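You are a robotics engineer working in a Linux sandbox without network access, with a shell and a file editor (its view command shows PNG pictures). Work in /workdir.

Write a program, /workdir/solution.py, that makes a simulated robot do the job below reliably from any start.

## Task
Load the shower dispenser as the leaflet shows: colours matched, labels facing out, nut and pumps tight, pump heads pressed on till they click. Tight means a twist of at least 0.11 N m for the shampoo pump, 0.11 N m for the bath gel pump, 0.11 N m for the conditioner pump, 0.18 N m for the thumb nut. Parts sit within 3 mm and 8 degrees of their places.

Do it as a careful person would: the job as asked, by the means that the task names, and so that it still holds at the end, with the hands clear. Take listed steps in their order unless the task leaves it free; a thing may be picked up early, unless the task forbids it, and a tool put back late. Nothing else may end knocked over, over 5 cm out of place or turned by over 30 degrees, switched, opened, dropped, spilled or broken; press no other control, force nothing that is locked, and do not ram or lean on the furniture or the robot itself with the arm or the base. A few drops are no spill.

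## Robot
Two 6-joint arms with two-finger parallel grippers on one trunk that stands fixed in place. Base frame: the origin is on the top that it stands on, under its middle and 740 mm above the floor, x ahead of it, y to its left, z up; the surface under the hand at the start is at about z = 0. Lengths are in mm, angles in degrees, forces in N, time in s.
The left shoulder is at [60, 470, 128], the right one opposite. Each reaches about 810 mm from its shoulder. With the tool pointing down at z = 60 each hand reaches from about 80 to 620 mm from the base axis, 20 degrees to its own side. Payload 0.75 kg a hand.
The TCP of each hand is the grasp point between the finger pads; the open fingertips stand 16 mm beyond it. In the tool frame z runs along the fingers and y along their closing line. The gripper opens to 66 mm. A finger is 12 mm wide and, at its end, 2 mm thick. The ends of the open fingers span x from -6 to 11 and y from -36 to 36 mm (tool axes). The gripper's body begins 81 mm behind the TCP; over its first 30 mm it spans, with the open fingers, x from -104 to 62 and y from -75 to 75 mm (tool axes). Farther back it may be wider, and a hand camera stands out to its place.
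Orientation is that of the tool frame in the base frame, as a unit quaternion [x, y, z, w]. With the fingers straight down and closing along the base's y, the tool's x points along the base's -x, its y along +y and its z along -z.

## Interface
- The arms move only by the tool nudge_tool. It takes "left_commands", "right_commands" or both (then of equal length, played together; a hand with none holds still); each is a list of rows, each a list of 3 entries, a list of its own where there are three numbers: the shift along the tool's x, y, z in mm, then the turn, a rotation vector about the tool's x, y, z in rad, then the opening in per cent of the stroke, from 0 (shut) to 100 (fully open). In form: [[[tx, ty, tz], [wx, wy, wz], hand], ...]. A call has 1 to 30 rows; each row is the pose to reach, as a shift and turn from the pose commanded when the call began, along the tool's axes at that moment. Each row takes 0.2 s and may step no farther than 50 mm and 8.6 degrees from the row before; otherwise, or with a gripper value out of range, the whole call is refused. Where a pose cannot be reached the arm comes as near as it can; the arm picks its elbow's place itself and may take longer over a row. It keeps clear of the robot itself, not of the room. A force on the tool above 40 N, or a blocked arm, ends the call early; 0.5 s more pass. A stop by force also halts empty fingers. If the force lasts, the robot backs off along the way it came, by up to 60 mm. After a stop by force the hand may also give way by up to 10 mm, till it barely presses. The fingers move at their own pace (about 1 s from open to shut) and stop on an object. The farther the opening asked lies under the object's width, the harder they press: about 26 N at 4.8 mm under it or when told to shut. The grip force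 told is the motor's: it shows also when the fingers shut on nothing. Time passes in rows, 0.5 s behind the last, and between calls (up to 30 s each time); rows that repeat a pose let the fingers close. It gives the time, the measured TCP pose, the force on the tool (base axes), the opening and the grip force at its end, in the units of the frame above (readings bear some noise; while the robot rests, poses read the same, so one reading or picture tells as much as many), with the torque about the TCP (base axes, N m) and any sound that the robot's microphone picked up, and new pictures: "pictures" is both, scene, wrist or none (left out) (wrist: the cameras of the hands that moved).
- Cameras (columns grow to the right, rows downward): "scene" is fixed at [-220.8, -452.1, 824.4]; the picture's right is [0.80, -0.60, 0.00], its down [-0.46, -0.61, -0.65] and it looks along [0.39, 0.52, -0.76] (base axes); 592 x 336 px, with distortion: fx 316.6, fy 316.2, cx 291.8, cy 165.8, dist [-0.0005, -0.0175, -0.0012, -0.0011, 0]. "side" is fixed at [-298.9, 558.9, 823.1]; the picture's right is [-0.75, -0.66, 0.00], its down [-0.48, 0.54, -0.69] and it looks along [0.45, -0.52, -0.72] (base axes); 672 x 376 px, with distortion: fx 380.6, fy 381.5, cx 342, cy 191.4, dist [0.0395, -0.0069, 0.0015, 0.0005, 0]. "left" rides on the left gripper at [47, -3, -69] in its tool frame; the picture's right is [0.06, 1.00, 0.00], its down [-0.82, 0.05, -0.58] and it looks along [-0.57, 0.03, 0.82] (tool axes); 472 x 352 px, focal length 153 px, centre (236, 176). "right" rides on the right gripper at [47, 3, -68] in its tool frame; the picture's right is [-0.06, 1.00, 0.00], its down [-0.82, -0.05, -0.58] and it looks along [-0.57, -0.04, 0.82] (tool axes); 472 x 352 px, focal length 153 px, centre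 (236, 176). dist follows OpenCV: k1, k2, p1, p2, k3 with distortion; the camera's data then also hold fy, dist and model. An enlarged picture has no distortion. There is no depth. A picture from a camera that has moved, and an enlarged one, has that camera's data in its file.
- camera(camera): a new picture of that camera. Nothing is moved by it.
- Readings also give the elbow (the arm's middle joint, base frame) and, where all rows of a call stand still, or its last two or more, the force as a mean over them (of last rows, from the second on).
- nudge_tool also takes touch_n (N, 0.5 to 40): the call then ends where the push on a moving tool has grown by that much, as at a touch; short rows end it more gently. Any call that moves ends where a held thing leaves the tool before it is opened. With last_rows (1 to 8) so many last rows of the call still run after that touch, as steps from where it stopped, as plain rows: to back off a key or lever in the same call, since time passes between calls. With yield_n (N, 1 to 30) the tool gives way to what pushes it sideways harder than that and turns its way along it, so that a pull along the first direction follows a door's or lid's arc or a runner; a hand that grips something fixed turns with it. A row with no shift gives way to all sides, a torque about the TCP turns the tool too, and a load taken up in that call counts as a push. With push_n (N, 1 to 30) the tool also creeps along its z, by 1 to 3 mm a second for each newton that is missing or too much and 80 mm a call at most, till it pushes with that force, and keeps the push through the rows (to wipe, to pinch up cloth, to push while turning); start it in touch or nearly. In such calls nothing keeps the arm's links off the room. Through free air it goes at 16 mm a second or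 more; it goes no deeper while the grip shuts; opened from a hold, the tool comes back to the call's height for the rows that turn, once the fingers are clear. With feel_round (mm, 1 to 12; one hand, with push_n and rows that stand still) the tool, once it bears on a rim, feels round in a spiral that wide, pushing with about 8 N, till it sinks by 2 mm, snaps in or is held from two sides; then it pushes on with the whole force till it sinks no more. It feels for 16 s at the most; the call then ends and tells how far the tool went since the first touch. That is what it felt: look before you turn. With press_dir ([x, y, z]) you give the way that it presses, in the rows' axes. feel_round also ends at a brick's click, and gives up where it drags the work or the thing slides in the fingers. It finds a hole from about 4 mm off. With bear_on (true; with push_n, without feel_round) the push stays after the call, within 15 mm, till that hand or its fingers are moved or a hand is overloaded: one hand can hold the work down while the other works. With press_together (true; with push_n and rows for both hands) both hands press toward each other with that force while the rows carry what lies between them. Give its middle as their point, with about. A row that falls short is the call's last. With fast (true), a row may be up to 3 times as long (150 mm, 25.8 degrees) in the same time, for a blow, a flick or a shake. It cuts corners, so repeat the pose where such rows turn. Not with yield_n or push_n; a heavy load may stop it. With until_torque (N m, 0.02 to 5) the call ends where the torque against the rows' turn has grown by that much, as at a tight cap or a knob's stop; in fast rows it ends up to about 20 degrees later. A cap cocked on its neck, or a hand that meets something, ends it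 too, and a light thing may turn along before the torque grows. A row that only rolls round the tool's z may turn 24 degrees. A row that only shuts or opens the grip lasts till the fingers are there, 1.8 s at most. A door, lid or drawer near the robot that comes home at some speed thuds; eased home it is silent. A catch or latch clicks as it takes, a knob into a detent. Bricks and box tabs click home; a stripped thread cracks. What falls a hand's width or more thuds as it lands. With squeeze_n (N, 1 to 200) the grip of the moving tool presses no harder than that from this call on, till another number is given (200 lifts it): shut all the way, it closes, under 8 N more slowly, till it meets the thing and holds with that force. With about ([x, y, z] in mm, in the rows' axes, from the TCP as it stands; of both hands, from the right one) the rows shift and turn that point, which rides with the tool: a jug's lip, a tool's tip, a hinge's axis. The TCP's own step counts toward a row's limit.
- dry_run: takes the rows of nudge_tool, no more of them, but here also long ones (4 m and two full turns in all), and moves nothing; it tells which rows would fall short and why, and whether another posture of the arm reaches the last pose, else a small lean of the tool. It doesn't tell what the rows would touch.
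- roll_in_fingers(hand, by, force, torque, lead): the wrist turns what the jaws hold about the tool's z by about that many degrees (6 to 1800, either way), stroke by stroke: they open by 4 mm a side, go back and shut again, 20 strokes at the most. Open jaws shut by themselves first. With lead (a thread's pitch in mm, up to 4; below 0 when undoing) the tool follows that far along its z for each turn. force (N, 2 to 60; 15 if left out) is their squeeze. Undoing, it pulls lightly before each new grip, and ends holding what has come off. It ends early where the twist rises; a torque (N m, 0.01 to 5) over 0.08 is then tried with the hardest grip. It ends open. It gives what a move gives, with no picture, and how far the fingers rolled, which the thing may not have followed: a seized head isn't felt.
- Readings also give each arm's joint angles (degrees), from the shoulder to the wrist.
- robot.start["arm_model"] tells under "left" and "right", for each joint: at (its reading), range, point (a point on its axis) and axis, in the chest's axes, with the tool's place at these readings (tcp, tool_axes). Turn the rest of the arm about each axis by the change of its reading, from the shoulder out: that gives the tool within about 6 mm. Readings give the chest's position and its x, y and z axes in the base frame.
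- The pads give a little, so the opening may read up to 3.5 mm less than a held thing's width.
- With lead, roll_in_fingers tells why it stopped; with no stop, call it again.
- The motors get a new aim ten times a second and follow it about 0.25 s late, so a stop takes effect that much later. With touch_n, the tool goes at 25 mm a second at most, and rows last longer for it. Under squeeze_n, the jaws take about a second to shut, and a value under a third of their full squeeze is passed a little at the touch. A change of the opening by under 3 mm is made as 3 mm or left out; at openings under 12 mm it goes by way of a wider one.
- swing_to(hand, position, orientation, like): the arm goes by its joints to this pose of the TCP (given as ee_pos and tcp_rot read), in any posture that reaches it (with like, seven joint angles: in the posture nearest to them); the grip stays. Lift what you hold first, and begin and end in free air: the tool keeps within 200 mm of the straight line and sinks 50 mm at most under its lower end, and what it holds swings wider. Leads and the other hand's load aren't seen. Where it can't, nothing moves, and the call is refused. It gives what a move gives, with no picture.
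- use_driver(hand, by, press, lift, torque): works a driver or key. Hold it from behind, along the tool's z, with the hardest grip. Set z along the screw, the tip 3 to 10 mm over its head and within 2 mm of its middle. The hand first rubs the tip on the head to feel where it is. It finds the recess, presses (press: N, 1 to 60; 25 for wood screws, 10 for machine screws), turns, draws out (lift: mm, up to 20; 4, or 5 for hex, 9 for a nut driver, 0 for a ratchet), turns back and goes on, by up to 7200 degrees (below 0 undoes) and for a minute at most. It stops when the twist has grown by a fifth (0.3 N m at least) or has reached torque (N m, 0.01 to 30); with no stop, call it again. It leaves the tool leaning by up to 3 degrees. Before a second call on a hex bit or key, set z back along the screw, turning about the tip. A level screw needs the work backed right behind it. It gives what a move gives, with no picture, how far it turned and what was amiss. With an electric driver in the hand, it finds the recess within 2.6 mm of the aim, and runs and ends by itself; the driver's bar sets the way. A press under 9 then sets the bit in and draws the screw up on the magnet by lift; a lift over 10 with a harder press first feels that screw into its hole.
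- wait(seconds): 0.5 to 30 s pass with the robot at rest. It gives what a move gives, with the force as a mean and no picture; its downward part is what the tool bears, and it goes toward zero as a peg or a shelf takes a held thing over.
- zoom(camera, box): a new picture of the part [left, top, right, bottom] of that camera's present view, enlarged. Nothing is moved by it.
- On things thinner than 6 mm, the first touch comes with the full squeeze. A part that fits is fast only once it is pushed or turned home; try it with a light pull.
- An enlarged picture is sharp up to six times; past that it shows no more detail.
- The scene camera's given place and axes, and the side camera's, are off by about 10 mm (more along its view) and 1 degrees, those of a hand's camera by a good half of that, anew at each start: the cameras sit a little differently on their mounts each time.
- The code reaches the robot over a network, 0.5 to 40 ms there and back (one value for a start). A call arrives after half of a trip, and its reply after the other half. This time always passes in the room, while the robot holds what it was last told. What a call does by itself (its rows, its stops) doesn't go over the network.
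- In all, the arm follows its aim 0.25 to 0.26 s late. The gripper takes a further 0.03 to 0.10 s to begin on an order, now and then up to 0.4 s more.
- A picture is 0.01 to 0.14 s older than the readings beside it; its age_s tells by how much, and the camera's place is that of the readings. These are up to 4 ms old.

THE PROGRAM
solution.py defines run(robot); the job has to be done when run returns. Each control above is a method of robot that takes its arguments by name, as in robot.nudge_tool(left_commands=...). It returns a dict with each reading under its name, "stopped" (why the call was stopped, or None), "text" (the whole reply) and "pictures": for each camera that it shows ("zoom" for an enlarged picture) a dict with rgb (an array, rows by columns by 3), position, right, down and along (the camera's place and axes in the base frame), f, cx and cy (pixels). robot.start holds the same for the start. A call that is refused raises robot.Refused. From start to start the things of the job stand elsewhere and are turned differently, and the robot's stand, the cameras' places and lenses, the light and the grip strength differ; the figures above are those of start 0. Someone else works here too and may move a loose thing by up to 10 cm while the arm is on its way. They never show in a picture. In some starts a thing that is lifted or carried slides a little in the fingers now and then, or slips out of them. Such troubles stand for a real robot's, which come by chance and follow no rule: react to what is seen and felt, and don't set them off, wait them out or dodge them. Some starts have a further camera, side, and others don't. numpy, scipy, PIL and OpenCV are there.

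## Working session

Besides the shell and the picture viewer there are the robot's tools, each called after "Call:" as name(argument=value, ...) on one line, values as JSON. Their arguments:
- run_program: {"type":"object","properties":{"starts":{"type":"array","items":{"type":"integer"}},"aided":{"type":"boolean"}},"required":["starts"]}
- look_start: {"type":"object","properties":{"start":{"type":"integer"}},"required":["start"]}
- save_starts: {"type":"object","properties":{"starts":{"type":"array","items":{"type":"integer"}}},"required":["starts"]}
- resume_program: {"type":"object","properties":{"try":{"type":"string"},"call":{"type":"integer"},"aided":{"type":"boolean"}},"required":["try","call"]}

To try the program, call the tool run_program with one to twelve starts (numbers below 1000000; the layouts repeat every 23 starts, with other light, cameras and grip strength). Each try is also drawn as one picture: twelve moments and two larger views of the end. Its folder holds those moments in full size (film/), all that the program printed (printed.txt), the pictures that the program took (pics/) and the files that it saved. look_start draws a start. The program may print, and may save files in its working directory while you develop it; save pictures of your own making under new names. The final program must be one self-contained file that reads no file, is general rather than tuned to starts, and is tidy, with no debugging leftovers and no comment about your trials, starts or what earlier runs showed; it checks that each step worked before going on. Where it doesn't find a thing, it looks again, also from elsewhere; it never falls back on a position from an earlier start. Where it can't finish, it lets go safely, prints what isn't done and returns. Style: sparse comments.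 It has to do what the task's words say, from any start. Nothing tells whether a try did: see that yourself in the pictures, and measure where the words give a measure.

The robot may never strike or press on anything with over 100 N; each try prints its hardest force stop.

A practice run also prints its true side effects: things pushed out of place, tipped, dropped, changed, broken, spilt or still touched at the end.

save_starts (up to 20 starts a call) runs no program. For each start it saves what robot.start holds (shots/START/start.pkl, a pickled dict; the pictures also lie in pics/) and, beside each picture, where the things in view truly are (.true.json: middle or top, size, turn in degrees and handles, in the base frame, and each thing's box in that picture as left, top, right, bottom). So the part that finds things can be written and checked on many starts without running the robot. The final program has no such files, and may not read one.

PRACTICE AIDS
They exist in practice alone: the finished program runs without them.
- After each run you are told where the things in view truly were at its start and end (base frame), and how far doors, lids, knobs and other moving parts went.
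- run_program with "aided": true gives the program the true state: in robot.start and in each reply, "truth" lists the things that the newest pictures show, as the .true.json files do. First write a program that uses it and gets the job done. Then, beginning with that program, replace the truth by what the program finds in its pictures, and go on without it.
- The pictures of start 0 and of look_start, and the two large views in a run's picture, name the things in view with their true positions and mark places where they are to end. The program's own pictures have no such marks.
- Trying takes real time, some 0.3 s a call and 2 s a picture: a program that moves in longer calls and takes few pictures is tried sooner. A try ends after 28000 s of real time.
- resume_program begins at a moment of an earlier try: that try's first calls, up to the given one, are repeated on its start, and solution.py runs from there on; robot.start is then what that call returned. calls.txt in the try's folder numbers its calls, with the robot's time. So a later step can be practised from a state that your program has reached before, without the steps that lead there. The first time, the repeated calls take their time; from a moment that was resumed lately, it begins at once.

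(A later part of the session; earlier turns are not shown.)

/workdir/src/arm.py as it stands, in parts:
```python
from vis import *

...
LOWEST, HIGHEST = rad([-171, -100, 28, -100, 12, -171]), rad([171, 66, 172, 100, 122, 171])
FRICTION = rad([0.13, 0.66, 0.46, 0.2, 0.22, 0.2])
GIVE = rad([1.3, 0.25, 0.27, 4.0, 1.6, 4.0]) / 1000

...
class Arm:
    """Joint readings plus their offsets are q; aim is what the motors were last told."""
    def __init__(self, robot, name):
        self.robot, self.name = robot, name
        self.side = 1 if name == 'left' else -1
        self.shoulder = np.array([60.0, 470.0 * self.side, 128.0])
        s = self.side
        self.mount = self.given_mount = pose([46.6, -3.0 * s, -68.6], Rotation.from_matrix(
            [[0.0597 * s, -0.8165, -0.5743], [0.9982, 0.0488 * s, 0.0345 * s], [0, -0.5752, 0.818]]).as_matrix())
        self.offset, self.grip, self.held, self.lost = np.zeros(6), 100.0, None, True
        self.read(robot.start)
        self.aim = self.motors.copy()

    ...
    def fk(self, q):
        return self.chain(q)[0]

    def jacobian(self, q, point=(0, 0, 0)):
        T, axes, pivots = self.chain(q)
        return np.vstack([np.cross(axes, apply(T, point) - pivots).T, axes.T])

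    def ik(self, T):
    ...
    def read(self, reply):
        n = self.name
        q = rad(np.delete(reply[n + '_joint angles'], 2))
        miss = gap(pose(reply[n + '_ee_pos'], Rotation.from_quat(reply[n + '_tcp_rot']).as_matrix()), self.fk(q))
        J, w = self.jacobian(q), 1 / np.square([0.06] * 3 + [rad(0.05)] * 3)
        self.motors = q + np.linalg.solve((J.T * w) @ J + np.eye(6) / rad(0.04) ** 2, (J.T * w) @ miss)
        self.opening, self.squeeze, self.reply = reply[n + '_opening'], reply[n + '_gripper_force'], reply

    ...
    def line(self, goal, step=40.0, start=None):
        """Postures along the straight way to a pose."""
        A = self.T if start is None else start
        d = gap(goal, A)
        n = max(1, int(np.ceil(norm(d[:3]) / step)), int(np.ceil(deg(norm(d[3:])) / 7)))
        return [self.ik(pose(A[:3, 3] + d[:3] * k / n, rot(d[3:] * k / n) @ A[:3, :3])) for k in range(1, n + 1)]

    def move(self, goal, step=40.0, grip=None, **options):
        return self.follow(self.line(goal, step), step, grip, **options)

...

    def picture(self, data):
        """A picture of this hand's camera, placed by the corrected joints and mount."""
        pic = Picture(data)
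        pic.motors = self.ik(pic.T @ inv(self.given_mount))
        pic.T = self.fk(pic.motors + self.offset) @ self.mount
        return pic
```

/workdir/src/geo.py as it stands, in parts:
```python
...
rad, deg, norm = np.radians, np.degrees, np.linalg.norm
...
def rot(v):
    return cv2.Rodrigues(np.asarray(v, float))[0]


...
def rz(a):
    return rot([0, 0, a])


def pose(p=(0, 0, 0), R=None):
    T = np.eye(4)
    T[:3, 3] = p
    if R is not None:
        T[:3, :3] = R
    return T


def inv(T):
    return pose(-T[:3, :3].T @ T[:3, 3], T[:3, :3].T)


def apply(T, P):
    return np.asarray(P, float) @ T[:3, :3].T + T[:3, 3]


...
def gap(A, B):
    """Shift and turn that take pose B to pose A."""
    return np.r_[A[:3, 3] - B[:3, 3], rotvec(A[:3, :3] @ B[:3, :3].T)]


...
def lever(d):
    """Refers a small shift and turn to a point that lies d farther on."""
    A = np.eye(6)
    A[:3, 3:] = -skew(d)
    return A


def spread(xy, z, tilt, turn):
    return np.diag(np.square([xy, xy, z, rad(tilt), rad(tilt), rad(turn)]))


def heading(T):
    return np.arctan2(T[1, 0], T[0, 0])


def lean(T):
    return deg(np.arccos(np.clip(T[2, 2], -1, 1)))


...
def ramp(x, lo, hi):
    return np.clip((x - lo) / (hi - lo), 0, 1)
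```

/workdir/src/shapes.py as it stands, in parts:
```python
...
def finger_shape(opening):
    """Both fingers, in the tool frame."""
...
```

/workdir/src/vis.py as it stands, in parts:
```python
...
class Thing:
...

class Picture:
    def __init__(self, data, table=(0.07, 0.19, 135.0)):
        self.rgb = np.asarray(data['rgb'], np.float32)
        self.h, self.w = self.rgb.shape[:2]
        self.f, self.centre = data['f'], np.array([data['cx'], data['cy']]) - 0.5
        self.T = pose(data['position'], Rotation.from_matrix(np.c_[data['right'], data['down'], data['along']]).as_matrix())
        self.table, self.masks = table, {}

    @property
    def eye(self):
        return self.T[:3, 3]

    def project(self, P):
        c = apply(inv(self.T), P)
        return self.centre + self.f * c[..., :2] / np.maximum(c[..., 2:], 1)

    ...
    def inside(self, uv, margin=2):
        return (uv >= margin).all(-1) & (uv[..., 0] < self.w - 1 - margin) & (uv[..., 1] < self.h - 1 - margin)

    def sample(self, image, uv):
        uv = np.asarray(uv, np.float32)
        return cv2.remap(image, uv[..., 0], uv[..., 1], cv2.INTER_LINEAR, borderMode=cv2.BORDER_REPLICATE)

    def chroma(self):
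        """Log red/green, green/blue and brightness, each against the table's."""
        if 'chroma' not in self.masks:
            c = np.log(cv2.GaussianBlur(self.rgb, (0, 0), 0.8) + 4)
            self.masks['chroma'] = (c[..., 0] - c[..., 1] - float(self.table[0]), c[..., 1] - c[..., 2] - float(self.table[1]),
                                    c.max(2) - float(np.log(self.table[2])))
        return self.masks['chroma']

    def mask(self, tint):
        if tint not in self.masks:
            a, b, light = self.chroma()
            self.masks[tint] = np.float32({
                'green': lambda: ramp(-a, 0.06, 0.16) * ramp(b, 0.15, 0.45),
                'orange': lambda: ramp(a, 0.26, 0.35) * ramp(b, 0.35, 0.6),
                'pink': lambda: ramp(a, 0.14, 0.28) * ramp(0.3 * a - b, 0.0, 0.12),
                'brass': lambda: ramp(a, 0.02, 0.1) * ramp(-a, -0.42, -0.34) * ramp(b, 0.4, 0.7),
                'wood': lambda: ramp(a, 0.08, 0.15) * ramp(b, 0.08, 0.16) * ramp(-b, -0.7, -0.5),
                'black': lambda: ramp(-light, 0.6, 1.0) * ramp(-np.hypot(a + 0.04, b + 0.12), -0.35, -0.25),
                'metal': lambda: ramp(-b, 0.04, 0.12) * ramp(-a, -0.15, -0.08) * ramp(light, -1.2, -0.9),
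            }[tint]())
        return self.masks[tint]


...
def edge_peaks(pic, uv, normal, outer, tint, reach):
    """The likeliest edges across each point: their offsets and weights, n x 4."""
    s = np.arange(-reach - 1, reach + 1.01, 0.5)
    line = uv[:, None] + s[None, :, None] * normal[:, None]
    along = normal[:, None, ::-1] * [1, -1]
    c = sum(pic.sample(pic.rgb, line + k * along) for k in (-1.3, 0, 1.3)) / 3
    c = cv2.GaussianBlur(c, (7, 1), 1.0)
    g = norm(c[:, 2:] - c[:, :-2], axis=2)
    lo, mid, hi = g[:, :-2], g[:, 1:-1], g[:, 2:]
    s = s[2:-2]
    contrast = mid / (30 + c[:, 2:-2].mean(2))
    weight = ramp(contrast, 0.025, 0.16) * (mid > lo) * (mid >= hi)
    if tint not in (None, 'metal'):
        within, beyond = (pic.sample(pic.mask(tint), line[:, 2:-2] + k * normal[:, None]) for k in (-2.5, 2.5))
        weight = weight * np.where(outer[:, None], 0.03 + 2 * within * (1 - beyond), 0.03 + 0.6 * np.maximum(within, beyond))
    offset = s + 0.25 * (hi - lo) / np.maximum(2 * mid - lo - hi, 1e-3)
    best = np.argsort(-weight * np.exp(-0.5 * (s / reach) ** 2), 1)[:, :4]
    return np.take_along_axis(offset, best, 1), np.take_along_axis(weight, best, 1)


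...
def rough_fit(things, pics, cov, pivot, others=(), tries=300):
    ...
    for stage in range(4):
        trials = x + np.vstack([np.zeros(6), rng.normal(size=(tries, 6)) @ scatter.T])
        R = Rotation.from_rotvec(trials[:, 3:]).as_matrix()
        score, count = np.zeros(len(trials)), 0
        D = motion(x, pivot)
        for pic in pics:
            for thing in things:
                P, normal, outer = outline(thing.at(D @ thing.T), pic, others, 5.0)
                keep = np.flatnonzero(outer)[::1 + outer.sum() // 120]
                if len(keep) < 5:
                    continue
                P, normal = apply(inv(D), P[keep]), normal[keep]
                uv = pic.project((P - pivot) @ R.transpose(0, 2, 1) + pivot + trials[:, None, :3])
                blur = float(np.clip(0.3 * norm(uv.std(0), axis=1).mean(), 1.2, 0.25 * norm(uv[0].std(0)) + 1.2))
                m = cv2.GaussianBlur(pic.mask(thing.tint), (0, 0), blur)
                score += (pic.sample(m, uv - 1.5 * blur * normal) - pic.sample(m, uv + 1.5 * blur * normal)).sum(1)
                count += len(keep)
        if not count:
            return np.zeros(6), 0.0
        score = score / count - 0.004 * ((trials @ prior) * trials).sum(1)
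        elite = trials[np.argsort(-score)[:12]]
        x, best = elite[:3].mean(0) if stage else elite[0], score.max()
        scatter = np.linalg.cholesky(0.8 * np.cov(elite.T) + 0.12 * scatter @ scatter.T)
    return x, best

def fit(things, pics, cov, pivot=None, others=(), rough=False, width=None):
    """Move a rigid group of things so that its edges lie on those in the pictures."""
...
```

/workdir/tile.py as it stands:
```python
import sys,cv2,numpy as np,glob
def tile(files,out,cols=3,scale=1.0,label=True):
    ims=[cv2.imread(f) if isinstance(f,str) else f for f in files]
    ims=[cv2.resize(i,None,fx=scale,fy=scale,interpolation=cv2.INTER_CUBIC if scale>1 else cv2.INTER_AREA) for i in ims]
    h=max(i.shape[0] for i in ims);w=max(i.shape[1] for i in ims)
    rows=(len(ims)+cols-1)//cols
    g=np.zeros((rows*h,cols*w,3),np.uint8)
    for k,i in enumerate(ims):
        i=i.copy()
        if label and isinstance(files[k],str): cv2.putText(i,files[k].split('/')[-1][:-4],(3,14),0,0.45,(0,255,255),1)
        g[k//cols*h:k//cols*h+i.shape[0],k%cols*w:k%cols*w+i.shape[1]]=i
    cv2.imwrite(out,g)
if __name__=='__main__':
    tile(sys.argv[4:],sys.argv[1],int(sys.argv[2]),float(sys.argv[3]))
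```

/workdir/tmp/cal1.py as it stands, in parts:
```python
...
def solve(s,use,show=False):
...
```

Call:
run_program(starts=[10,22,11,5,1,18,21,3], aided=true)

```text
start 10: the program ran to its end; ended at 28 s after 50 calls; force stops 0; side effects: none; picture: runs/011_start10/film.png
truly, at the start (base frame, mm): square shampoo bottle middle [98.0, -320.0, 63.0], turned 116.0 degrees; square bath gel bottle middle [-29.0, -128.0, 63.0], turned 75.0 degrees; square conditioner bottle middle [-5.0, -273.0, 63.0], turned 124.0 degrees; locking yoke middle [231.0, -340.0, 17.0], turned 82.0 degrees; thumb nut middle [318.0, 40.0, 8.0], turned 126.0 degrees; shampoo pump middle [80.0, 282.0, 79.0], turned 90.0 degrees; bath gel pump middle [80.0, 158.0, 79.0], turned 90.0 degrees; conditioner pump middle [80.0, 220.0, 79.0], turned 90.0 degrees; shampoo pump head middle [246.0, 96.0, 11.0], turned 82.0 degrees; bath gel pump head middle [167.0, 251.0, 11.0], turned 88.0 degrees; conditioner pump head middle [204.0, 152.0, 11.0], turned 84.0 degrees
truly, at the end (base frame, mm): square shampoo bottle middle [98.0, -320.0, 63.0], turned 116.0 degrees; square bath gel bottle middle [-29.0, -128.0, 63.0], turned 75.0 degrees; square conditioner bottle middle [-5.0, -273.0, 63.0], turned 124.0 degrees; locking yoke middle [231.0, -340.0, 17.0], turned 82.0 degrees; thumb nut middle [318.0, 40.0, 8.0], turned 126.0 degrees; shampoo pump middle [80.0, 282.0, 79.0], turned 90.0 degrees; bath gel pump middle [80.0, 158.0, 79.0], turned 90.0 degrees; conditioner pump middle [80.0, 220.0, 79.0], turned 90.0 degrees; shampoo pump head middle [246.0, 96.0, 11.0], turned 82.0 degrees; bath gel pump head middle [167.0, 251.0, 11.0], turned 88.0 degrees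; conditioner pump head middle [204.0, 152.0, 11.0], turned 84.0 degrees
left 15.12589040239871
left 10.318402575810532
left 9.112245202853973
left 15.171931936164198
left 11.271021892746601
right 15.12589040239871
right 10.318402575810532
right 9.112245202853973
right 15.171931936164198
right 11.271021892746601

start 22: the program ran to its end; ended at 28 s after 50 calls; force stops 0; side effects: none; picture: runs/011_start22/film.png
truly, at the start (base frame, mm): square shampoo bottle middle [149.0, 283.0, 63.0], turned -77.0 degrees; square bath gel bottle middle [201.0, 202.0, 63.0], turned -103.0 degrees; square conditioner bottle middle [252.0, 396.0, 63.0], turned -86.0 degrees; locking yoke middle [17.0, 247.0, 19.0], turned -71.0 degrees; thumb nut middle [159.0, -148.0, 8.0], turned -103.0 degrees; shampoo pump middle [220.0, -332.0, 79.0], turned -90.0 degrees; bath gel pump middle [220.0, -208.0, 79.0], turned -90.0 degrees; conditioner pump middle [220.0, -270.0, 79.0], turned -90.0 degrees; shampoo pump head middle [66.0, -126.0, 11.0], turned -54.0 degrees; bath gel pump head middle [86.0, -352.0, 11.0], turned -84.0 degrees; conditioner pump head middle [66.0, -220.0, 11.0], turned -68.0 degrees; leaflet middle [443.0, 12.0, 133.0], turned -109.0 degrees
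truly, at the end (base frame, mm): square shampoo bottle middle [149.0, 283.0, 63.0], turned -77.0 degrees; square bath gel bottle middle [201.0, 202.0, 63.0], turned -103.0 degrees; square conditioner bottle middle [252.0, 396.0, 63.0], turned -86.0 degrees; locking yoke middle [17.0, 247.0, 19.0], turned -71.0 degrees; thumb nut middle [159.0, -148.0, 8.0], turned -103.0 degrees; shampoo pump middle [220.0, -332.0, 79.0], turned -90.0 degrees; bath gel pump middle [220.0, -208.0, 79.0], turned -90.0 degrees; conditioner pump middle [220.0, -270.0, 79.0], turned -90.0 degrees; shampoo pump head middle [66.0, -126.0, 11.0], turned -54.0 degrees; bath gel pump head middle [86.0, -352.0, 11.0], turned -84.0 degrees; conditioner pump head middle [66.0, -220.0, 11.0], turned -68.0 degrees
left 15.12589040239871
left 10.318402575810532
left 9.112245202853973
left 15.171931936164198
left 11.271021892746601
right 15.12589040239871
right 10.318402575810532
right 9.112245202853973
right 15.171931936164198
right 11.271021892746601

start 11: the program ran to its end; ended at 24 s after 50 calls; force stops 0; side effects: none; picture: runs/011_start11/film.png
truly, at the start (base frame, mm): square shampoo bottle middle [320.0, 107.0, 63.0], turned -66.0 degrees; square bath gel bottle middle [354.0, -1.0, 63.0], turned -65.0 degrees; square conditioner bottle middle [197.0, 278.0, 63.0], turned -55.0 degrees; locking yoke middle [77.0, 168.0, 16.0], turned -92.0 degrees; thumb nut middle [-3.0, -98.0, 8.0], turned -114.0 degrees; shampoo pump middle [220.0, -382.0, 79.0], turned -90.0 degrees; bath gel pump middle [220.0, -258.0, 79.0], turned -90.0 degrees; conditioner pump middle [220.0, -320.0, 79.0], turned -90.0 degrees; shampoo pump head middle [-9.0, -255.0,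 11.0], turned -52.0 degrees; bath gel pump head middle [90.0, -319.0, 11.0], turned -60.0 degrees; conditioner pump head middle [158.0, -274.0, 11.0], turned -89.0 degrees
truly, at the end (base frame, mm): square shampoo bottle middle [320.0, 107.0, 63.0], turned -66.0 degrees; square bath gel bottle middle [354.0, -1.0, 63.0], turned -65.0 degrees; square conditioner bottle middle [197.0, 278.0, 63.0], turned -55.0 degrees; locking yoke middle [77.0, 168.0, 16.0], turned -92.0 degrees; thumb nut middle [-3.0, -98.0, 8.0], turned -114.0 degrees; shampoo pump middle [220.0, -382.0, 79.0], turned -90.0 degrees; bath gel pump middle [220.0, -258.0, 79.0], turned -90.0 degrees; conditioner pump middle [220.0, -320.0, 79.0], turned -90.0 degrees; shampoo pump head middle [-9.0, -255.0, 11.0], turned -52.0 degrees; bath gel pump head middle [90.0, -319.0, 11.0], turned -60.0 degrees; conditioner pump head middle [158.0, -274.0, 11.0], turned -89.0 degrees
left 15.12589040239871
left 10.318402575810532
left 9.112245202853973
left 15.171931936164198
left 11.271021892746601
right 15.12589040239871
right 10.318402575810532
right 9.112245202853973
right 15.171931936164198
right 11.271021892746601

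start 5: the program ran to its end; ended at 29 s after 50 calls; force stops 0; side effects: none; picture: runs/011_start5/film.png
truly, at the start (base frame, mm): square shampoo bottle middle [285.0, 351.0, 63.0], turned -50.0 degrees; square bath gel bottle middle [190.0, 245.0, 63.0], turned -75.0 degrees; square conditioner bottle middle [199.0, 399.0, 63.0], turned -47.0 degrees; locking yoke middle [62.0, 183.0, 3.0], turned -88.0 degrees; thumb nut middle [11.0, -143.0, 8.0], turned -107.0 degrees; shampoo pump middle [220.0, -282.0, 79.0], turned -90.0 degrees; bath gel pump middle [220.0, -158.0, 79.0], turned -90.0 degrees; conditioner pump middle [220.0, -220.0, 79.0], turned -90.0 degrees; shampoo pump head middle [135.0, -214.0, 11.0], turned -60.0 degrees; bath gel pump head middle [45.0, -199.0, 11.0], turned -68.0 degrees; conditioner pump head middle [90.0, -84.0, 11.0], turned -58.0 degrees; leaflet middle [429.0, -74.0, 133.0], turned -73.0 degrees
truly, at the end (base frame, mm): square shampoo bottle middle [285.0, 351.0, 63.0], turned -50.0 degrees; square bath gel bottle middle [190.0, 245.0, 63.0], turned -75.0 degrees; square conditioner bottle middle [199.0, 399.0, 63.0], turned -47.0 degrees; locking yoke middle [62.0, 183.0, 3.0], turned -88.0 degrees; thumb nut middle [11.0, -143.0, 8.0], turned -107.0 degrees; shampoo pump middle [220.0, -282.0, 79.0], turned -90.0 degrees; bath gel pump middle [220.0, -158.0, 79.0], turned -90.0 degrees; conditioner pump middle [220.0, -220.0, 79.0], turned -90.0 degrees; shampoo pump head middle [135.0, -214.0, 11.0], turned -60.0 degrees; bath gel pump head middle [45.0, -199.0, 11.0], turned -68.0 degrees; conditioner pump head middle [90.0, -84.0, 11.0], turned -58.0 degrees
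left 15.12589040239871
left 10.318402575810532
left 9.112245202853973
left 15.171931936164198
left 11.271021892746601
right 15.12589040239871
right 10.318402575810532
right 9.112245202853973
right 15.171931936164198
right 11.271021892746601

start 1: the program ran to its end; ended at 25 s after 50 calls; force stops 0; side effects: none; picture: runs/011_start1/film.png
truly, at the start (base frame, mm): square shampoo bottle middle [191.0, 221.0, 63.0], turned -109.0 degrees; square bath gel bottle middle [259.0, 119.0, 63.0], turned -99.0 degrees; square conditioner bottle middle [303.0, 280.0, 63.0], turned -105.0 degrees; locking yoke middle [53.0, 175.0, 17.0], turned -95.0 degrees; thumb nut middle [27.0, -285.0, 8.0], turned -60.0 degrees; shampoo pump middle [220.0, -382.0, 79.0], turned -90.0 degrees; bath gel pump middle [220.0, -258.0, 79.0], turned -90.0 degrees; conditioner pump middle [220.0, -320.0, 79.0], turned -90.0 degrees; shampoo pump head middle [136.0, -288.0, 11.0], turned -71.0 degrees; bath gel pump head middle [138.0, -361.0, 11.0], turned -57.0 degrees; conditioner pump head middle [-4.0, -159.0, 11.0], turned -117.0 degrees
truly, at the end (base frame, mm): square shampoo bottle middle [191.0, 221.0, 63.0], turned -109.0 degrees; square bath gel bottle middle [259.0, 119.0, 63.0], turned -99.0 degrees; square conditioner bottle middle [303.0, 280.0, 63.0], turned -105.0 degrees; locking yoke middle [53.0, 175.0, 17.0], turned -95.0 degrees; thumb nut middle [27.0, -285.0, 8.0], turned -60.0 degrees; shampoo pump middle [220.0, -382.0, 79.0], turned -90.0 degrees; bath gel pump middle [220.0, -258.0, 79.0], turned -90.0 degrees; conditioner pump middle [220.0, -320.0, 79.0], turned -90.0 degrees; shampoo pump head middle [136.0, -288.0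, 11.0], turned -71.0 degrees; bath gel pump head middle [138.0, -361.0, 11.0], turned -57.0 degrees; conditioner pump head middle [-4.0, -159.0, 11.0], turned -117.0 degrees
left 15.12589040239871
left 10.318402575810532
left 9.112245202853973
left 15.171931936164198
left 11.271021892746601
right 15.12589040239871
right 10.318402575810532
right 9.112245202853973
right 15.171931936164198
right 11.271021892746601

start 18: the program ran to its end; ended at 26 s after 50 calls; force stops 0; side effects: none; picture: runs/011_start18/film.png
truly, at the start (base frame, mm): square shampoo bottle middle [235.0, 226.0, 63.0], turned -107.0 degrees; square bath gel bottle middle [225.0, 156.0, 63.0], turned -84.0 degrees; square conditioner bottle middle [142.0, 316.0, 63.0], turned -108.0 degrees; locking yoke middle [134.0, 179.0, 3.0], turned -89.0 degrees; thumb nut middle [25.0, -207.0, 8.0], turned -64.0 degrees; shampoo pump middle [220.0, -382.0, 79.0], turned -90.0 degrees; bath gel pump middle [220.0, -258.0, 79.0], turned -90.0 degrees; conditioner pump middle [220.0, -320.0, 79.0], turned -90.0 degrees; shampoo pump head middle [2.0, -303.0, 11.0], turned -88.0 degrees; bath gel pump head middle [95.0, -325.0, 11.0], turned -73.0 degrees; conditioner pump head middle [134.0, -251.0, 11.0], turned -90.0 degrees; leaflet middle [418.0, -155.0, 133.0], turned -80.0 degrees
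truly, at the end (base frame, mm): square shampoo bottle middle [235.0, 226.0, 63.0], turned -107.0 degrees; square bath gel bottle middle [225.0, 156.0, 63.0], turned -84.0 degrees; square conditioner bottle middle [142.0, 316.0, 63.0], turned -108.0 degrees; locking yoke middle [134.0, 179.0, 3.0], turned -89.0 degrees; thumb nut middle [25.0, -207.0, 8.0], turned -64.0 degrees; shampoo pump middle [220.0, -382.0, 79.0], turned -90.0 degrees; bath gel pump middle [220.0, -258.0, 79.0], turned -90.0 degrees; conditioner pump middle [220.0, -320.0, 79.0], turned -90.0 degrees; shampoo pump head middle [2.0, -303.0, 11.0], turned -88.0 degrees; bath gel pump head middle [95.0, -325.0, 11.0], turned -73.0 degrees; conditioner pump head middle [134.0, -251.0, 11.0], turned -90.0 degrees; leaflet middle [418.0, -155.0, 133.0], turned -80.0 degrees
left 15.12589040239871
left 10.318402575810532
left 9.112245202853973
left 15.171931936164198
left 11.271021892746601
right 15.12589040239871
right 10.318402575810532
right 9.112245202853973
right 15.171931936164198
right 11.271021892746601

start 21: the program ran to its end; ended at 27 s after 50 calls; force stops 0; side effects: none; picture: runs/011_start21/film.png
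truly, at the start (base frame, mm): square shampoo bottle middle [140.0, 301.0, 63.0], turned -82.0 degrees; square bath gel bottle middle [267.0, 227.0, 63.0], turned -69.0 degrees; square conditioner bottle middle [250.0, 345.0, 63.0], turned -113.0 degrees; locking yoke middle [13.0, 192.0, 3.0], turned -71.0 degrees; thumb nut middle [79.0, -46.0, 8.0], turned -120.0 degrees; shampoo pump middle [220.0, -282.0, 79.0], turned -90.0 degrees; bath gel pump middle [220.0, -158.0, 79.0], turned -90.0 degrees; conditioner pump middle [220.0, -220.0, 79.0], turned -90.0 degrees; shampoo pump head middle [43.0, -209.0, 11.0], turned -84.0 degrees; bath gel pump head middle [-18.0, -152.0, 11.0], turned -77.0 degrees; conditioner pump head middle [108.0, -111.0, 11.0], turned -91.0 degrees; leaflet middle [469.0, 159.0, 133.0], turned -87.0 degrees
truly, at the end (base frame, mm): square shampoo bottle middle [140.0, 301.0, 63.0], turned -82.0 degrees; square bath gel bottle middle [267.0, 227.0, 63.0], turned -69.0 degrees; square conditioner bottle middle [250.0, 345.0, 63.0], turned -113.0 degrees; locking yoke middle [13.0, 192.0, 3.0], turned -71.0 degrees; thumb nut middle [79.0, -46.0, 8.0], turned -120.0 degrees; shampoo pump middle [220.0, -282.0, 79.0], turned -90.0 degrees; bath gel pump middle [220.0, -158.0, 79.0], turned -90.0 degrees; conditioner pump middle [220.0, -220.0, 79.0], turned -90.0 degrees; shampoo pump head middle [43.0, -209.0, 11.0], turned -84.0 degrees; bath gel pump head middle [-18.0, -152.0, 11.0], turned -77.0 degrees; conditioner pump head middle [108.0, -111.0, 11.0], turned -91.0 degrees; leaflet middle [469.0, 159.0, 133.0], turned -87.0 degrees
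left 15.12589040239871
left 10.318402575810532
left 9.112245202853973
left 15.171931936164198
left 11.271021892746601
right 15.12589040239871
right 10.318402575810532
right 9.112245202853973
right 15.171931936164198
right 11.271021892746601

start 3: the program ran to its end; ended at 25 s after 50 calls; force stops 0; side effects: none; picture: runs/011_start3/film.png
truly, at the start (base frame, mm): square shampoo bottle middle [152.0, 173.0, 63.0], turned -119.0 degrees; square bath gel bottle middle [226.0, 123.0, 63.0], turned -98.0 degrees; square conditioner bottle middle [163.0, 255.0, 63.0], turned -66.0 degrees; locking yoke middle [50.0, 251.0, 16.0], turned -84.0 degrees; thumb nut middle [69.0, -159.0, 8.0], turned -102.0 degrees; shampoo pump middle [220.0, -382.0, 79.0], turned -90.0 degrees; bath gel pump middle [220.0, -258.0, 79.0], turned -90.0 degrees; conditioner pump middle [220.0, -320.0, 79.0], turned -90.0 degrees; shampoo pump head middle [76.0, -323.0, 11.0], turned -93.0 degrees; bath gel pump head middle [149.0, -317.0, 11.0], turned -95.0 degrees; conditioner pump head middle [149.0, -263.0, 11.0], turned -91.0 degrees
truly, at the end (base frame, mm): square shampoo bottle middle [152.0, 173.0, 63.0], turned -119.0 degrees; square bath gel bottle middle [226.0, 123.0, 63.0], turned -98.0 degrees; square conditioner bottle middle [163.0, 255.0, 63.0], turned -66.0 degrees; locking yoke middle [50.0, 251.0, 16.0], turned -84.0 degrees; thumb nut middle [69.0, -159.0, 8.0], turned -102.0 degrees; shampoo pump middle [220.0, -382.0, 79.0], turned -90.0 degrees; bath gel pump middle [220.0, -258.0, 79.0], turned -90.0 degrees; conditioner pump middle [220.0, -320.0, 79.0], turned -90.0 degrees; shampoo pump head middle [76.0, -323.0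, 11.0], turned -93.0 degrees; bath gel pump head middle [149.0, -317.0, 11.0], turned -95.0 degrees; conditioner pump head middle [149.0, -263.0, 11.0], turned -91.0 degrees
left 15.12589040239871
left 10.318402575810532
left 9.112245202853973
left 15.171931936164198
left 11.271021892746601
right 15.12589040239871
right 10.318402575810532
right 9.112245202853973
right 15.171931936164198
right 11.271021892746601
```

```bash
cd /workdir; cat > tmp/lk.py <<'EOF'
import sys,pickle; sys.path[:0]=['src','.','tmp']
from shapes import *
from tile import tile
from parts0 import table_of
L=pickle.load(open(f'runs/011_start{sys.argv[1]}/log.pkl','rb')); out=[]
for n,k,r,note in L:
    if n=='camera':
        d=r['pictures'][k['camera']]; out.append(np.clip(d['rgb'][...,::-1]*1.2,0,255).astype(np.uint8)[:260])
tile(out[:9],'tmp/a.png',3)
EOF
python3 tmp/lk.py 22
```

```text
(no output)
```

View /workdir/tmp/a.png

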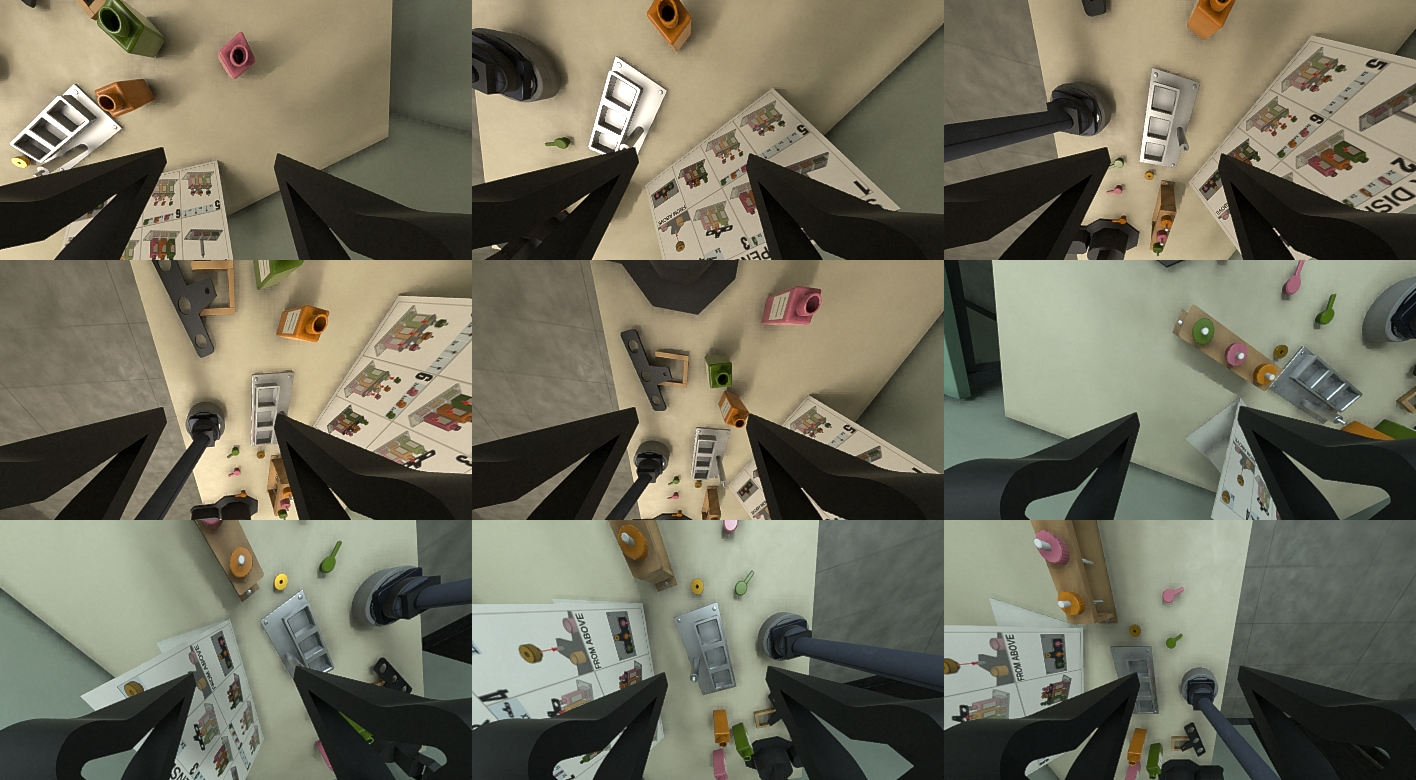

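```bash
cd /workdir; cat > tmp/var.py <<'EOF'
import sys,pickle,glob; sys.path[:0]=['src','.','tmp']
from arm import *
np.set_printoptions(suppress=True,linewidth=200,precision=2)
class R: pass
for s in range(0,26,2):
    st=pickle.load(open(f'shots/{s}/start.pkl','rb')); r=R(); r.start=st; o=[]
    for h in('left','right'):
        a=Arm(r,h); p=Picture(st['pictures'][h]); g=gap(inv(a.T)@p.T,a.given_mount)
        m=gap(pose(st[h+'_ee_pos'],Rotation.from_quat(st[h+'_tcp_rot']).as_matrix()),a.fk(rad(np.delete(st[h+'_joint angles'],2))))
        o.append(f'{g[:3]} {deg(g[3:])} f{p.f:.1f} fk {norm(m[:3]):.1f}')
    print(s,*o,st['chest position'],list(st['pictures']))
print([k for k in st]); print({k:v for k,v in st['pictures']['left'].items() if k!='rgb'})
EOF
python3 tmp/var.py
```

```text
0 [-0.13  0.06  0.16] [ 0.04 -0.03 -0.1 ] f152.6 fk 0.3 [-0.1   0.22 -0.26] [ 0.   -0.03 -0.09] f152.6 fk 0.4 [-0.0, 0.0, 128.0] ['scene', 'right', 'left', 'side']
2 [0.9  0.5  0.33] [ 0.06  0.03 -0.01] f152.6 fk 0.2 [ 1.09  0.02 -0.48] [0.02 0.02 0.02] f152.6 fk 0.3 [0.1, 0.1, 128.1] ['scene', 'right', 'left', 'side']
4 [1.   0.74 0.19] [-0.01 -0.06  0.01] f152.6 fk 0.3 [ 1.28 -0.32 -0.47] [-0.04 -0.04  0.05] f152.6 fk 0.3 [0.1, 0.2, 128.0] ['scene', 'right', 'left', 'side']
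6 [1.25 0.44 0.36] [-0.02  0.01 -0.17] f152.6 fk 0.4 [ 1.12 -0.94 -0.39] [ 0.01  0.02 -0.07] f152.6 fk 0.3 [0.0, -0.0, 128.1] ['scene', 'right', 'left', 'side']
8 [1.03 0.67 0.13] [ 0.14  0.03 -0.02] f152.6 fk 0.6 [ 0.93  0.03 -0.04] [0.08 0.03 0.03] f152.6 fk 0.4 [0.2, -0.1, 127.9] ['scene', 'right', 'left', 'side']
10 [0.31 0.32 0.29] [-0.09  0.01 -0.09] f152.6 fk 0.1 [ 0.49  0.69 -0.01] [-0.03  0.04 -0.01] f152.6 fk 0.2 [-0.1, -0.1, 128.0] ['scene', 'right', 'left', 'side']
12 [-0.1   0.24  0.31] [-0.04 -0.   -0.07] f152.6 fk 0.6 [-0.14  0.61 -0.36] [ 0.    0.   -0.02] f152.6 fk 0.2 [-0.2, 0.1, 128.0] ['scene', 'right', 'left', 'side']
14 [ 1.29 -0.12  0.24] [ 0.01 -0.04  0.06] f152.6 fk 0.4 [ 0.59 -0.96 -0.31] [-0.02 -0.04  0.07] f152.6 fk 0.1 [0.1, -0.1, 128.1] ['scene', 'right', 'left', 'side']
16 [0.6  0.69 0.43] [0.03 0.01 0.01] f152.6 fk 0.3 [ 1.37 -0.    0.04] [0.06 0.06 0.09] f152.6 fk 0.5 [0.1, 0.1, 128.0] ['scene', 'right', 'left', 'side']
18 [-0.02 -0.46  0.25] [ 0.03 -0.06 -0.01] f152.6 fk 0.2 [-0.4  -0.03 -0.33] [-0.03 -0.07  0.06] f152.6 fk 0.1 [-0.0, 0.0, 128.2] ['scene', 'right', 'left', 'side']
20 [-0.25  0.17  0.22] [ 0.09 -0.   -0.12] f152.6 fk 0.3 [-0.01  0.52 -0.15] [ 0.07 -0.01 -0.07] f152.6 fk 0.2 [-0.0, 0.0, 128.0] ['scene', 'right', 'left', 'side']
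22 [ 0.67 -0.56  0.35] [ 0.02 -0.1  -0.01] f152.6 fk 0.7 [-0.   -0.8  -0.05] [ 0.07 -0.06  0.07] f152.6 fk 0.3 [0.2, -0.0, 128.0] ['scene', 'right', 'left', 'side']
24 [ 1.07 -0.32  0.4 ] [-0.1  -0.12 -0.02] f152.6 fk 0.3 [ 0.39 -0.99 -0.23] [-0.06 -0.08  0.08] f152.6 fk 0.4 [-0.1, -0.0, 128.1] ['scene', 'right', 'left', 'side']
['stopped', 'text', 'time_s', 'left_ee_pos', 'left_tcp_rot', 'left_ft_force', 'left_torque', 'left_opening', 'left_gripper_force', 'left_joint angles', 'left_elbow', 'right_ee_pos', 'right_tcp_rot', 'right_ft_force', 'right_torque', 'right_opening', 'right_gripper_force', 'right_joint angles', 'right_elbow', 'chest position', 'chest axes', 'pictures', 'arm_model']
{'position': array([349.7, 466.1, 333.3]), 'right': array([-0.05,  1.  ,  0.01]), 'down': array([0.82, 0.04, 0.57]), 'along': array([ 0.57,  0.04, -0.82]), 'f': 152.6, 'cx': 236.0, 'cy': 176.0, 'age_s': 0.045}
```

```bash
cd /workdir; python3 - <<'EOF'
import re
s=open('src/vis.py').read()
# table colour handling and edge fields
s=s.replace('''class Picture:
    def __init__(self, data, table=(0.07, 0.19, 135.0)):''','''def table_colour(images):
    """Log red/green, green/blue and brightness of the commonest light colour."""
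    c = np.log(np.concatenate([cv2.blur(np.float32(im), (3, 3))[:150:2, ::2].reshape(-1, 3) for im in images]) + 4)
    c = np.c_[c[:, 0] - c[:, 1], c[:, 1] - c[:, 2], c.max(1)]
    c = c[c[:, 2] > np.percentile(c[:, 2], 45)]
    usual = np.median(c, 0)
    return np.median(c[norm(c[:, :2] - usual[:2], axis=1) < 0.08], 0)


def edge_field(rgb, blur):
    """Edge directions as doubled angles, so that dark-to-light and light-to-dark add up."""
    grey = np.log(cv2.GaussianBlur(rgb.mean(2), (0, 0), 0.7) + 25)
    g = cv2.Sobel(grey, cv2.CV_32F, 1, 0) + 1j * cv2.Sobel(grey, cv2.CV_32F, 0, 1)
    g = g * g / (abs(g) ** 2 + 0.1)
    return cv2.GaussianBlur(np.float32(np.dstack([g.real, g.imag])), (0, 0), blur)


class Picture:
    def __init__(self, data, table=(0.07, 0.19, 4.9)):''')
s=s.replace("c.max(2) - float(np.log(self.table[2])))","c.max(2) - float(self.table[2]))")
s=s.replace('''                'metal': lambda: ramp(-b, 0.04, 0.12) * ramp(-a, -0.15, -0.08) * ramp(light, -1.2, -0.9),
''','')
s=s.replace("if tint not in (None, 'metal'):","if tint:")
old=s[s.index("                keep = np.flatnonzero(outer)[::1"):s.index("                count += len(keep)")]
new='''                keep = np.flatnonzero(outer | (thing.tint is None))
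                keep = keep[::1 + len(keep) // 160]
                if len(keep) < 5:
                    continue
                P, normal = apply(inv(D), P[keep]), normal[keep]
                uv = pic.project((P - pivot) @ R.transpose(0, 2, 1) + pivot + trials[:, None, :3])
                blur = float(np.clip(0.3 * norm(uv.std(0), axis=1).mean(), 1.2, 0.25 * norm(uv[0].std(0)) + 1.2))
                if thing.tint:
                    m = cv2.GaussianBlur(pic.mask(thing.tint), (0, 0), blur)
                    score += (pic.sample(m, uv - 1.5 * blur * normal) - pic.sample(m, uv + 1.5 * blur * normal)).sum(1)
                else:
                    doubled = np.c_[normal[:, 0] ** 2 - normal[:, 1] ** 2, 2 * normal.prod(1)]
                    score += 2 * (pic.sample(edge_field(pic.rgb, 0.5 * blur), uv) * doubled).sum((1, 2))
'''
s=s.replace(old,new)
open('src/vis.py','w').write(s)
s=open('src/arm.py').read()
s=s.replace("from vis import *","from shapes import *")
s=s.replace("FRICTION = rad([0.13, 0.66, 0.46, 0.2, 0.22, 0.2])","FRICTION = rad([0.11, 0.7, 0.48, 0.12, 0.14, 0.17])")
s=s.replace("GIVE = rad([1.3, 0.25, 0.27, 4.0, 1.6, 4.0]) / 1000","GIVE = rad([0.5, 0.25, 0.27, 0.5, 0.47, 0.5]) / 1000")
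old=s[s.index("    def picture(self, data):"):]
new='''    def picture(self, data):
        """A picture of this hand's camera, placed by the corrected joints and mount."""
        pic = Picture(data, self.table)
        pic.arm, pic.motors, pic.opening = self, self.ik(pic.T @ inv(self.given_mount)), self.opening
        return self.place_picture(pic)

    def place_picture(self, pic):
        pic.tool = self.fk(pic.motors + self.offset)
        pic.T, pic.fingers = pic.tool @ self.mount, Thing(finger_shape(pic.opening), pic.tool, 'black')
        return pic
'''
s=s.replace(old,new)
s=s.replace("self.offset, self.grip, self.held, self.lost = np.zeros(6), 100.0, None, True","self.offset, self.grip, self.held, self.lost = np.zeros(6), 100.0, None, True\n        self.table = (0.07, 0.19, 4.9)")
open('src/arm.py','w').write(s)
EOF
cat > src/calib.py <<'EOF'
from arm import *


# ---------------------------------------------------------------- calibration

class Calibration:
    """Joint offsets and camera mounts of both arms, and the base's place, from views of base and fingers."""

    def __init__(self, arms):
        self.arms, self.views, self.x = arms, [], np.zeros(27)
        self.prior = np.diag(np.square(np.r_[np.tile(np.r_[rad([1.5, 1.5, 1.5, 2, 2, 2]), 4, 4, 6, rad([0.7] * 3)], 2), 500, 500, 3]))
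        self.cov = self.prior

    @property
    def base(self):
        return pose([*self.x[24:26], 0], rz(self.x[26]))

    def rates(self, pic, pivot, joints=True, base=False):
        """How a point that is fixed in the picture moves with each unknown."""
        H, k = np.zeros((6, 27)), 12 * self.arms.index(pic.arm)
        if joints:
            H[:, k:k + 6] = pic.arm.jacobian(pic.motors + pic.arm.offset, apply(inv(pic.tool), pivot))
        H[:, k + 6:k + 12] = lever(pivot - pic.eye) @ np.kron(np.eye(2), pic.T[:3, :3])
        if base:
            H[:, 24:] = -lever(pivot - self.base[:3, 3])[:, [0, 1, 5]]
        return H

    def play(self, H):
        return H[:, np.r_[0:6, 12:18]] @ H[:, np.r_[0:6, 12:18]].T * rad(0.1) ** 2 + spread(0.25, 0.25, 0.08, 0.08)

    def doubt(self, pic, pivot, **options):
        """Covariance of where a known thing appears to be in this picture."""
        H = self.rates(pic, pivot, **options)
        return H @ self.cov @ H.T + self.play(H)

    def add(self, pic, T, found, fingers=False):
        T = found.move @ T
        self.views.append((pic, inv(pic.T) @ T, apply(inv(T), found.pivot + found.x[:3]), found.info, fingers))
        for _ in range(3):
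            A = np.linalg.inv(self.prior)
            b = -A @ np.r_[self.x[:24], 0, 0, 0]
            for pic, seen, point, info, fingers in self.views:
                pic.arm.place_picture(pic)
                seen, known = pic.T @ seen @ pose(point), (pic.tool if fingers else self.base) @ pose(point)
                H, miss = self.rates(pic, seen[:3, 3], not fingers, not fingers), gap(seen, known)
                W = np.linalg.solve(np.eye(6) + info @ self.play(H), info)
                W = W / (1 + miss @ W @ miss / 30) if _ else W
                A, b = A + H.T @ W @ H, b - H.T @ W @ miss
            self.cov = np.linalg.inv(A)
            self.x += self.cov @ b
            for arm, x in zip(self.arms, self.x[:24].reshape(2, 12)):
                arm.offset, arm.mount = x[:6].copy(), arm.given_mount @ pose(x[6:9], rot(x[9:]))
        for view in self.views:
            view[0].arm.place_picture(view[0])

    def see_fingers(self, pic):
        pivot = apply(pic.tool, [0, 0, 12])
        found = fit([pic.fingers], [pic], self.doubt(pic, pivot, joints=False), pivot, rough=True)
        if found.share > 0.6:
            self.add(pic, pic.tool, found, True)
        return found.share > 0.6

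    def see_base(self, pic, others=(), least=0.6):
        pivot = apply(self.base, [15, 0, 25])
        cov = 2 * self.doubt(pic, pivot, base=True)
        found = fit([Thing(BASE, self.base)], [pic], cov, pivot, [pic.fingers, *others], rough=np.trace(cov[:3, :3]) > 25)
        good = found.share > least and found.count > 150
        if good:
            self.add(pic, self.base, found)
        return good


def search_base(pic):
    """Match the pockets' rims over the whole picture; gives the best fit and the pose that it started from."""
    grid = np.stack(np.meshgrid(np.arange(-120, 440, 2.0), np.arange(-360, 360, 2.0), 32.0), -1)[:, :, 0]
    uv = pic.project(grid)
    field = edge_field(pic.sample(pic.rgb, uv), 1.2) * np.float32(pic.inside(uv))[..., None]
    rims = np.array([e[:6] for e in BASE.edges if abs(e[2] - 31.8) < 1]).reshape(-1, 2, 3)[..., :2]
    scores = []
    for yaw in rad(np.arange(0, 180, 4)):
        for scale in 0.46, 0.5, 0.54:
            template = np.zeros((111, 111, 2), np.float32)
            for a, b in rims @ rz(yaw)[:2, :2].T * scale + 55:
                turn = 2 * np.arctan2(*(b - a)[::-1])
                cv2.line(template, a.round().astype(int), b.round().astype(int), (-np.cos(turn), -np.sin(turn)))
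            _, score, _, (u, v) = cv2.minMaxLoc(cv2.matchTemplate(field, template, cv2.TM_CCORR))
            scores.append((score / norm(template, axis=2).sum(), yaw, scale, grid[v + 55, u + 55]))
    _, yaw, scale, p = max(scores, key=lambda s: s[0])
    p, fits = pic.eye + (p - pic.eye) * 0.5 / scale, []
    for flip in 0, np.pi:
        T, A = pose(p - [0, 0, 32], rz(yaw + flip)), lever(p - pic.eye)
        cov = spread(2, 2, 3, 2) + np.pad(np.outer(p - pic.eye, p - pic.eye) * 0.03 ** 2, (0, 3))
        fits.append((fit([Thing(BASE, T)], [pic], cov, p, [pic.fingers], rough=True), T))
    return max(fits, key=lambda f: f[0].share)
EOF
cat > tmp/t_base.py <<'EOF'
import sys,pickle,time; sys.path[:0]=['src','.','tmp']
from calib import *
from devvis import draw
from tile import tile
np.set_printoptions(suppress=True,linewidth=200,precision=2)
class R: pass
def load(s):
    L=pickle.load(open(f'runs/011_start{s}/log.pkl','rb')); r=R(); r.start=L[0][2]
    arms=[Arm(r,'left'),Arm(r,'right')]; A={a.name:a for a in arms}
    for a in arms: a.table=table_colour([x[2]['pictures'][a.name]['rgb'] for x in L if x[0]=='camera' and x[1]['camera']==a.name])
    looks=[];fing=[]
    for n,k,x,note in L:
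        if n=='camera': looks.append([A[k['camera']].picture(x['pictures'][k['camera']])])
        if n=='zoom':
            p=A[k['camera']].picture(x['pictures']['zoom'])
            (fing if note['name']=='fingers' else looks[-1]).append(p)
    return arms,looks,fing,{t['name']:t for t in r.start['truth']}
if __name__=='__main__':
  for s in sys.argv[1:]:
    arms,looks,fing,truth=load(s); print(s,[a.table for a in arms])
    for k in(1,2,3,6,7,8):
        t0=time.time(); f,T=search_base(looks[k][0]); B=f.move@T
        print('  ',k,'%.2f %d'%(f.share,f.count),B[:3,3],'yaw %.1f lean %.1f'%(deg(heading(B)),lean(B)),'%.1fs'%(time.time()-t0))
EOF
python3 tmp/t_base.py 22 10 11 5 1 18 21 3
```

```text
22 [array([0.09, 0.23, 4.99], dtype=float32), array([-0.05,  0.13,  5.03], dtype=float32)]
   1 0.99 230 [125.44 -25.62  24.65] yaw 1.0 lean 5.9 0.9s
   2 0.97 267 [116.91  -9.42  10.65] yaw 1.0 lean 5.1 0.9s
   3 0.91 194 [113.48   7.07  -4.06] yaw 3.0 lean 0.7 0.9s
   6 0.96 183 [162.6   19.81  -3.37] yaw 0.2 lean 2.2 0.9s
   7 1.00 247 [156.04  22.3   -1.74] yaw 0.8 lean 2.3 0.9s
   8 0.70 121 [214.82 285.24 -35.26] yaw -18.9 lean 5.6 0.8s
10 [array([0.06, 0.2 , 5.1 ], dtype=float32), array([0.04, 0.17, 5.26], dtype=float32)]
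   1 0.97 194 [149.6  -57.32   6.06] yaw -177.8 lean 1.0 0.8s
   2 0.97 232 [144.1  -57.76  -2.2 ] yaw -178.2 lean 2.2 0.9s
   3 0.98 176 [142.33 -48.52   5.6 ] yaw -177.9 lean 2.1 0.9s
   6 0.96 337 [148.73 -62.59   1.38] yaw -178.8 lean 1.9 0.8s
   7 0.96 306 [153.24 -56.72   3.93] yaw -178.7 lean 1.8 0.8s
   8 0.92 218 [154.48 -48.35   3.97] yaw -178.1 lean 3.3 0.8s
11 [array([0.11, 0.2 , 4.92], dtype=float32), array([0.1 , 0.22, 4.95], dtype=float32)]
   1 0.94 140 [162.82 -55.14   2.05] yaw 0.2 lean 2.6 0.8s
   2 0.92 232 [159.96 -54.54   9.36] yaw -0.9 lean 0.9 0.8s
   3 0.94 141 [162.6  -69.21  -5.59] yaw -0.5 lean 2.9 0.8s
   6 0.94 297 [161.34 -76.59  -6.25] yaw 0.6 lean 1.9 0.8s
   7 0.96 307 [169.93 -75.83  -5.8 ] yaw 0.7 lean 2.2 0.8s
   8 0.92 227 [175.3  -73.65  -4.18] yaw 0.7 lean 1.3 0.8s
5 [array([0.08, 0.17, 5.12], dtype=float32), array([0.1 , 0.17, 5.31], dtype=float32)]
   1 0.88 287 [166.61  60.65   2.36] yaw -5.5 lean 2.1 0.8s
   2 0.89 298 [171.42  44.19   8.09] yaw -6.1 lean 2.4 0.8s
   3 0.97 191 [160.34  33.05  18.92] yaw -4.8 lean 2.4 0.8s
   6 0.95 147 [169.3   51.17  -6.43] yaw 2.4 lean 2.5 0.8s
   7 0.97 228 [166.4   58.86   0.56] yaw 2.5 lean 2.0 0.8s
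   8 0.62 40 [263.48  59.39 -52.6 ] yaw 122.4 lean 1.9 0.8s
1 [array([0.01, 0.18, 4.7 ], dtype=float32), array([0.04, 0.19, 4.95], dtype=float32)]
   1 0.98 145 [169.91 -47.2   11.34] yaw 2.5 lean 0.8 0.8s
   2 0.88 243 [169.53 -41.14  14.84] yaw 2.3 lean 0.4 0.8s
   3 0.94 132 [179.73 -42.91   7.66] yaw 2.7 lean 2.4 0.8s
   6 0.90 268 [163.53 -41.3   -2.34] yaw 1.1 lean 2.0 0.8s
   7 0.89 282 [159.18 -34.61  -0.82] yaw 3.1 lean 0.7 0.8s
   8 0.93 201 [149.55 -29.4    1.08] yaw 2.9 lean 1.4 0.8s
18 [array([0.11, 0.24, 4.96], dtype=float32), array([0.13, 0.23, 5.08], dtype=float32)]
   1 0.97 135 [174.52 -53.75  -1.55] yaw 3.9 lean 1.6 0.8s
   2 0.94 232 [170.69 -45.07   1.34] yaw 3.4 lean 0.8 0.8s
   3 0.97 130 [178.69 -41.07  -2.79] yaw 3.9 lean 2.0 0.8s
   6 0.89 295 [162.2  -67.26   2.32] yaw 0.4 lean 0.7 0.8s
   7 0.60 117 [ 60.14 223.75   0.44] yaw 10.5 lean 2.4 0.7s
   8 0.90 217 [170.44 -62.19   3.39] yaw 1.4 lean 1.3 0.8s
21 [array([-0.01,  0.1 ,  5.04], dtype=float32), array([-0.01,  0.11,  5.3 ], dtype=float32)]
   1 0.94 290 [146.57  50.28  -1.83] yaw -2.7 lean 1.2 0.8s
   2 0.92 291 [147.14  47.94  -2.38] yaw -3.0 lean 1.2 0.8s
   3 0.90 214 [142.27  44.29  -4.37] yaw -3.3 lean 1.3 0.8s
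   6 0.67 43 [249.72 258.27 -42.59] yaw 179.7 lean 2.4 0.8s
   7 0.99 236 [176.56  27.84  -3.69] yaw -2.6 lean 3.0 0.8s
   8 0.65 88 [245.16  -2.57  -3.74] yaw 116.5 lean 3.9 0.8s
3 [array([0.1 , 0.17, 5.1 ], dtype=float32), array([0.05, 0.15, 5.11], dtype=float32)]
   1 0.95 189 [153.75 -28.11  -8.48] yaw -1.5 lean 2.7 0.8s
   2 0.97 232 [161.86 -30.39 -13.88] yaw -1.7 lean 2.2 0.8s
   3 0.99 141 [167.51 -36.27 -23.42] yaw -1.6 lean 2.5 0.8s
   6 0.99 274 [179.76 -52.42  -3.99] yaw -1.7 lean 2.6 0.8s
   7 0.98 293 [178.94 -49.96   2.08] yaw -1.5 lean 2.5 0.8s
   8 0.67 119 [206.48 268.8  -29.46] yaw 159.7 lean 3.0 0.8s
```

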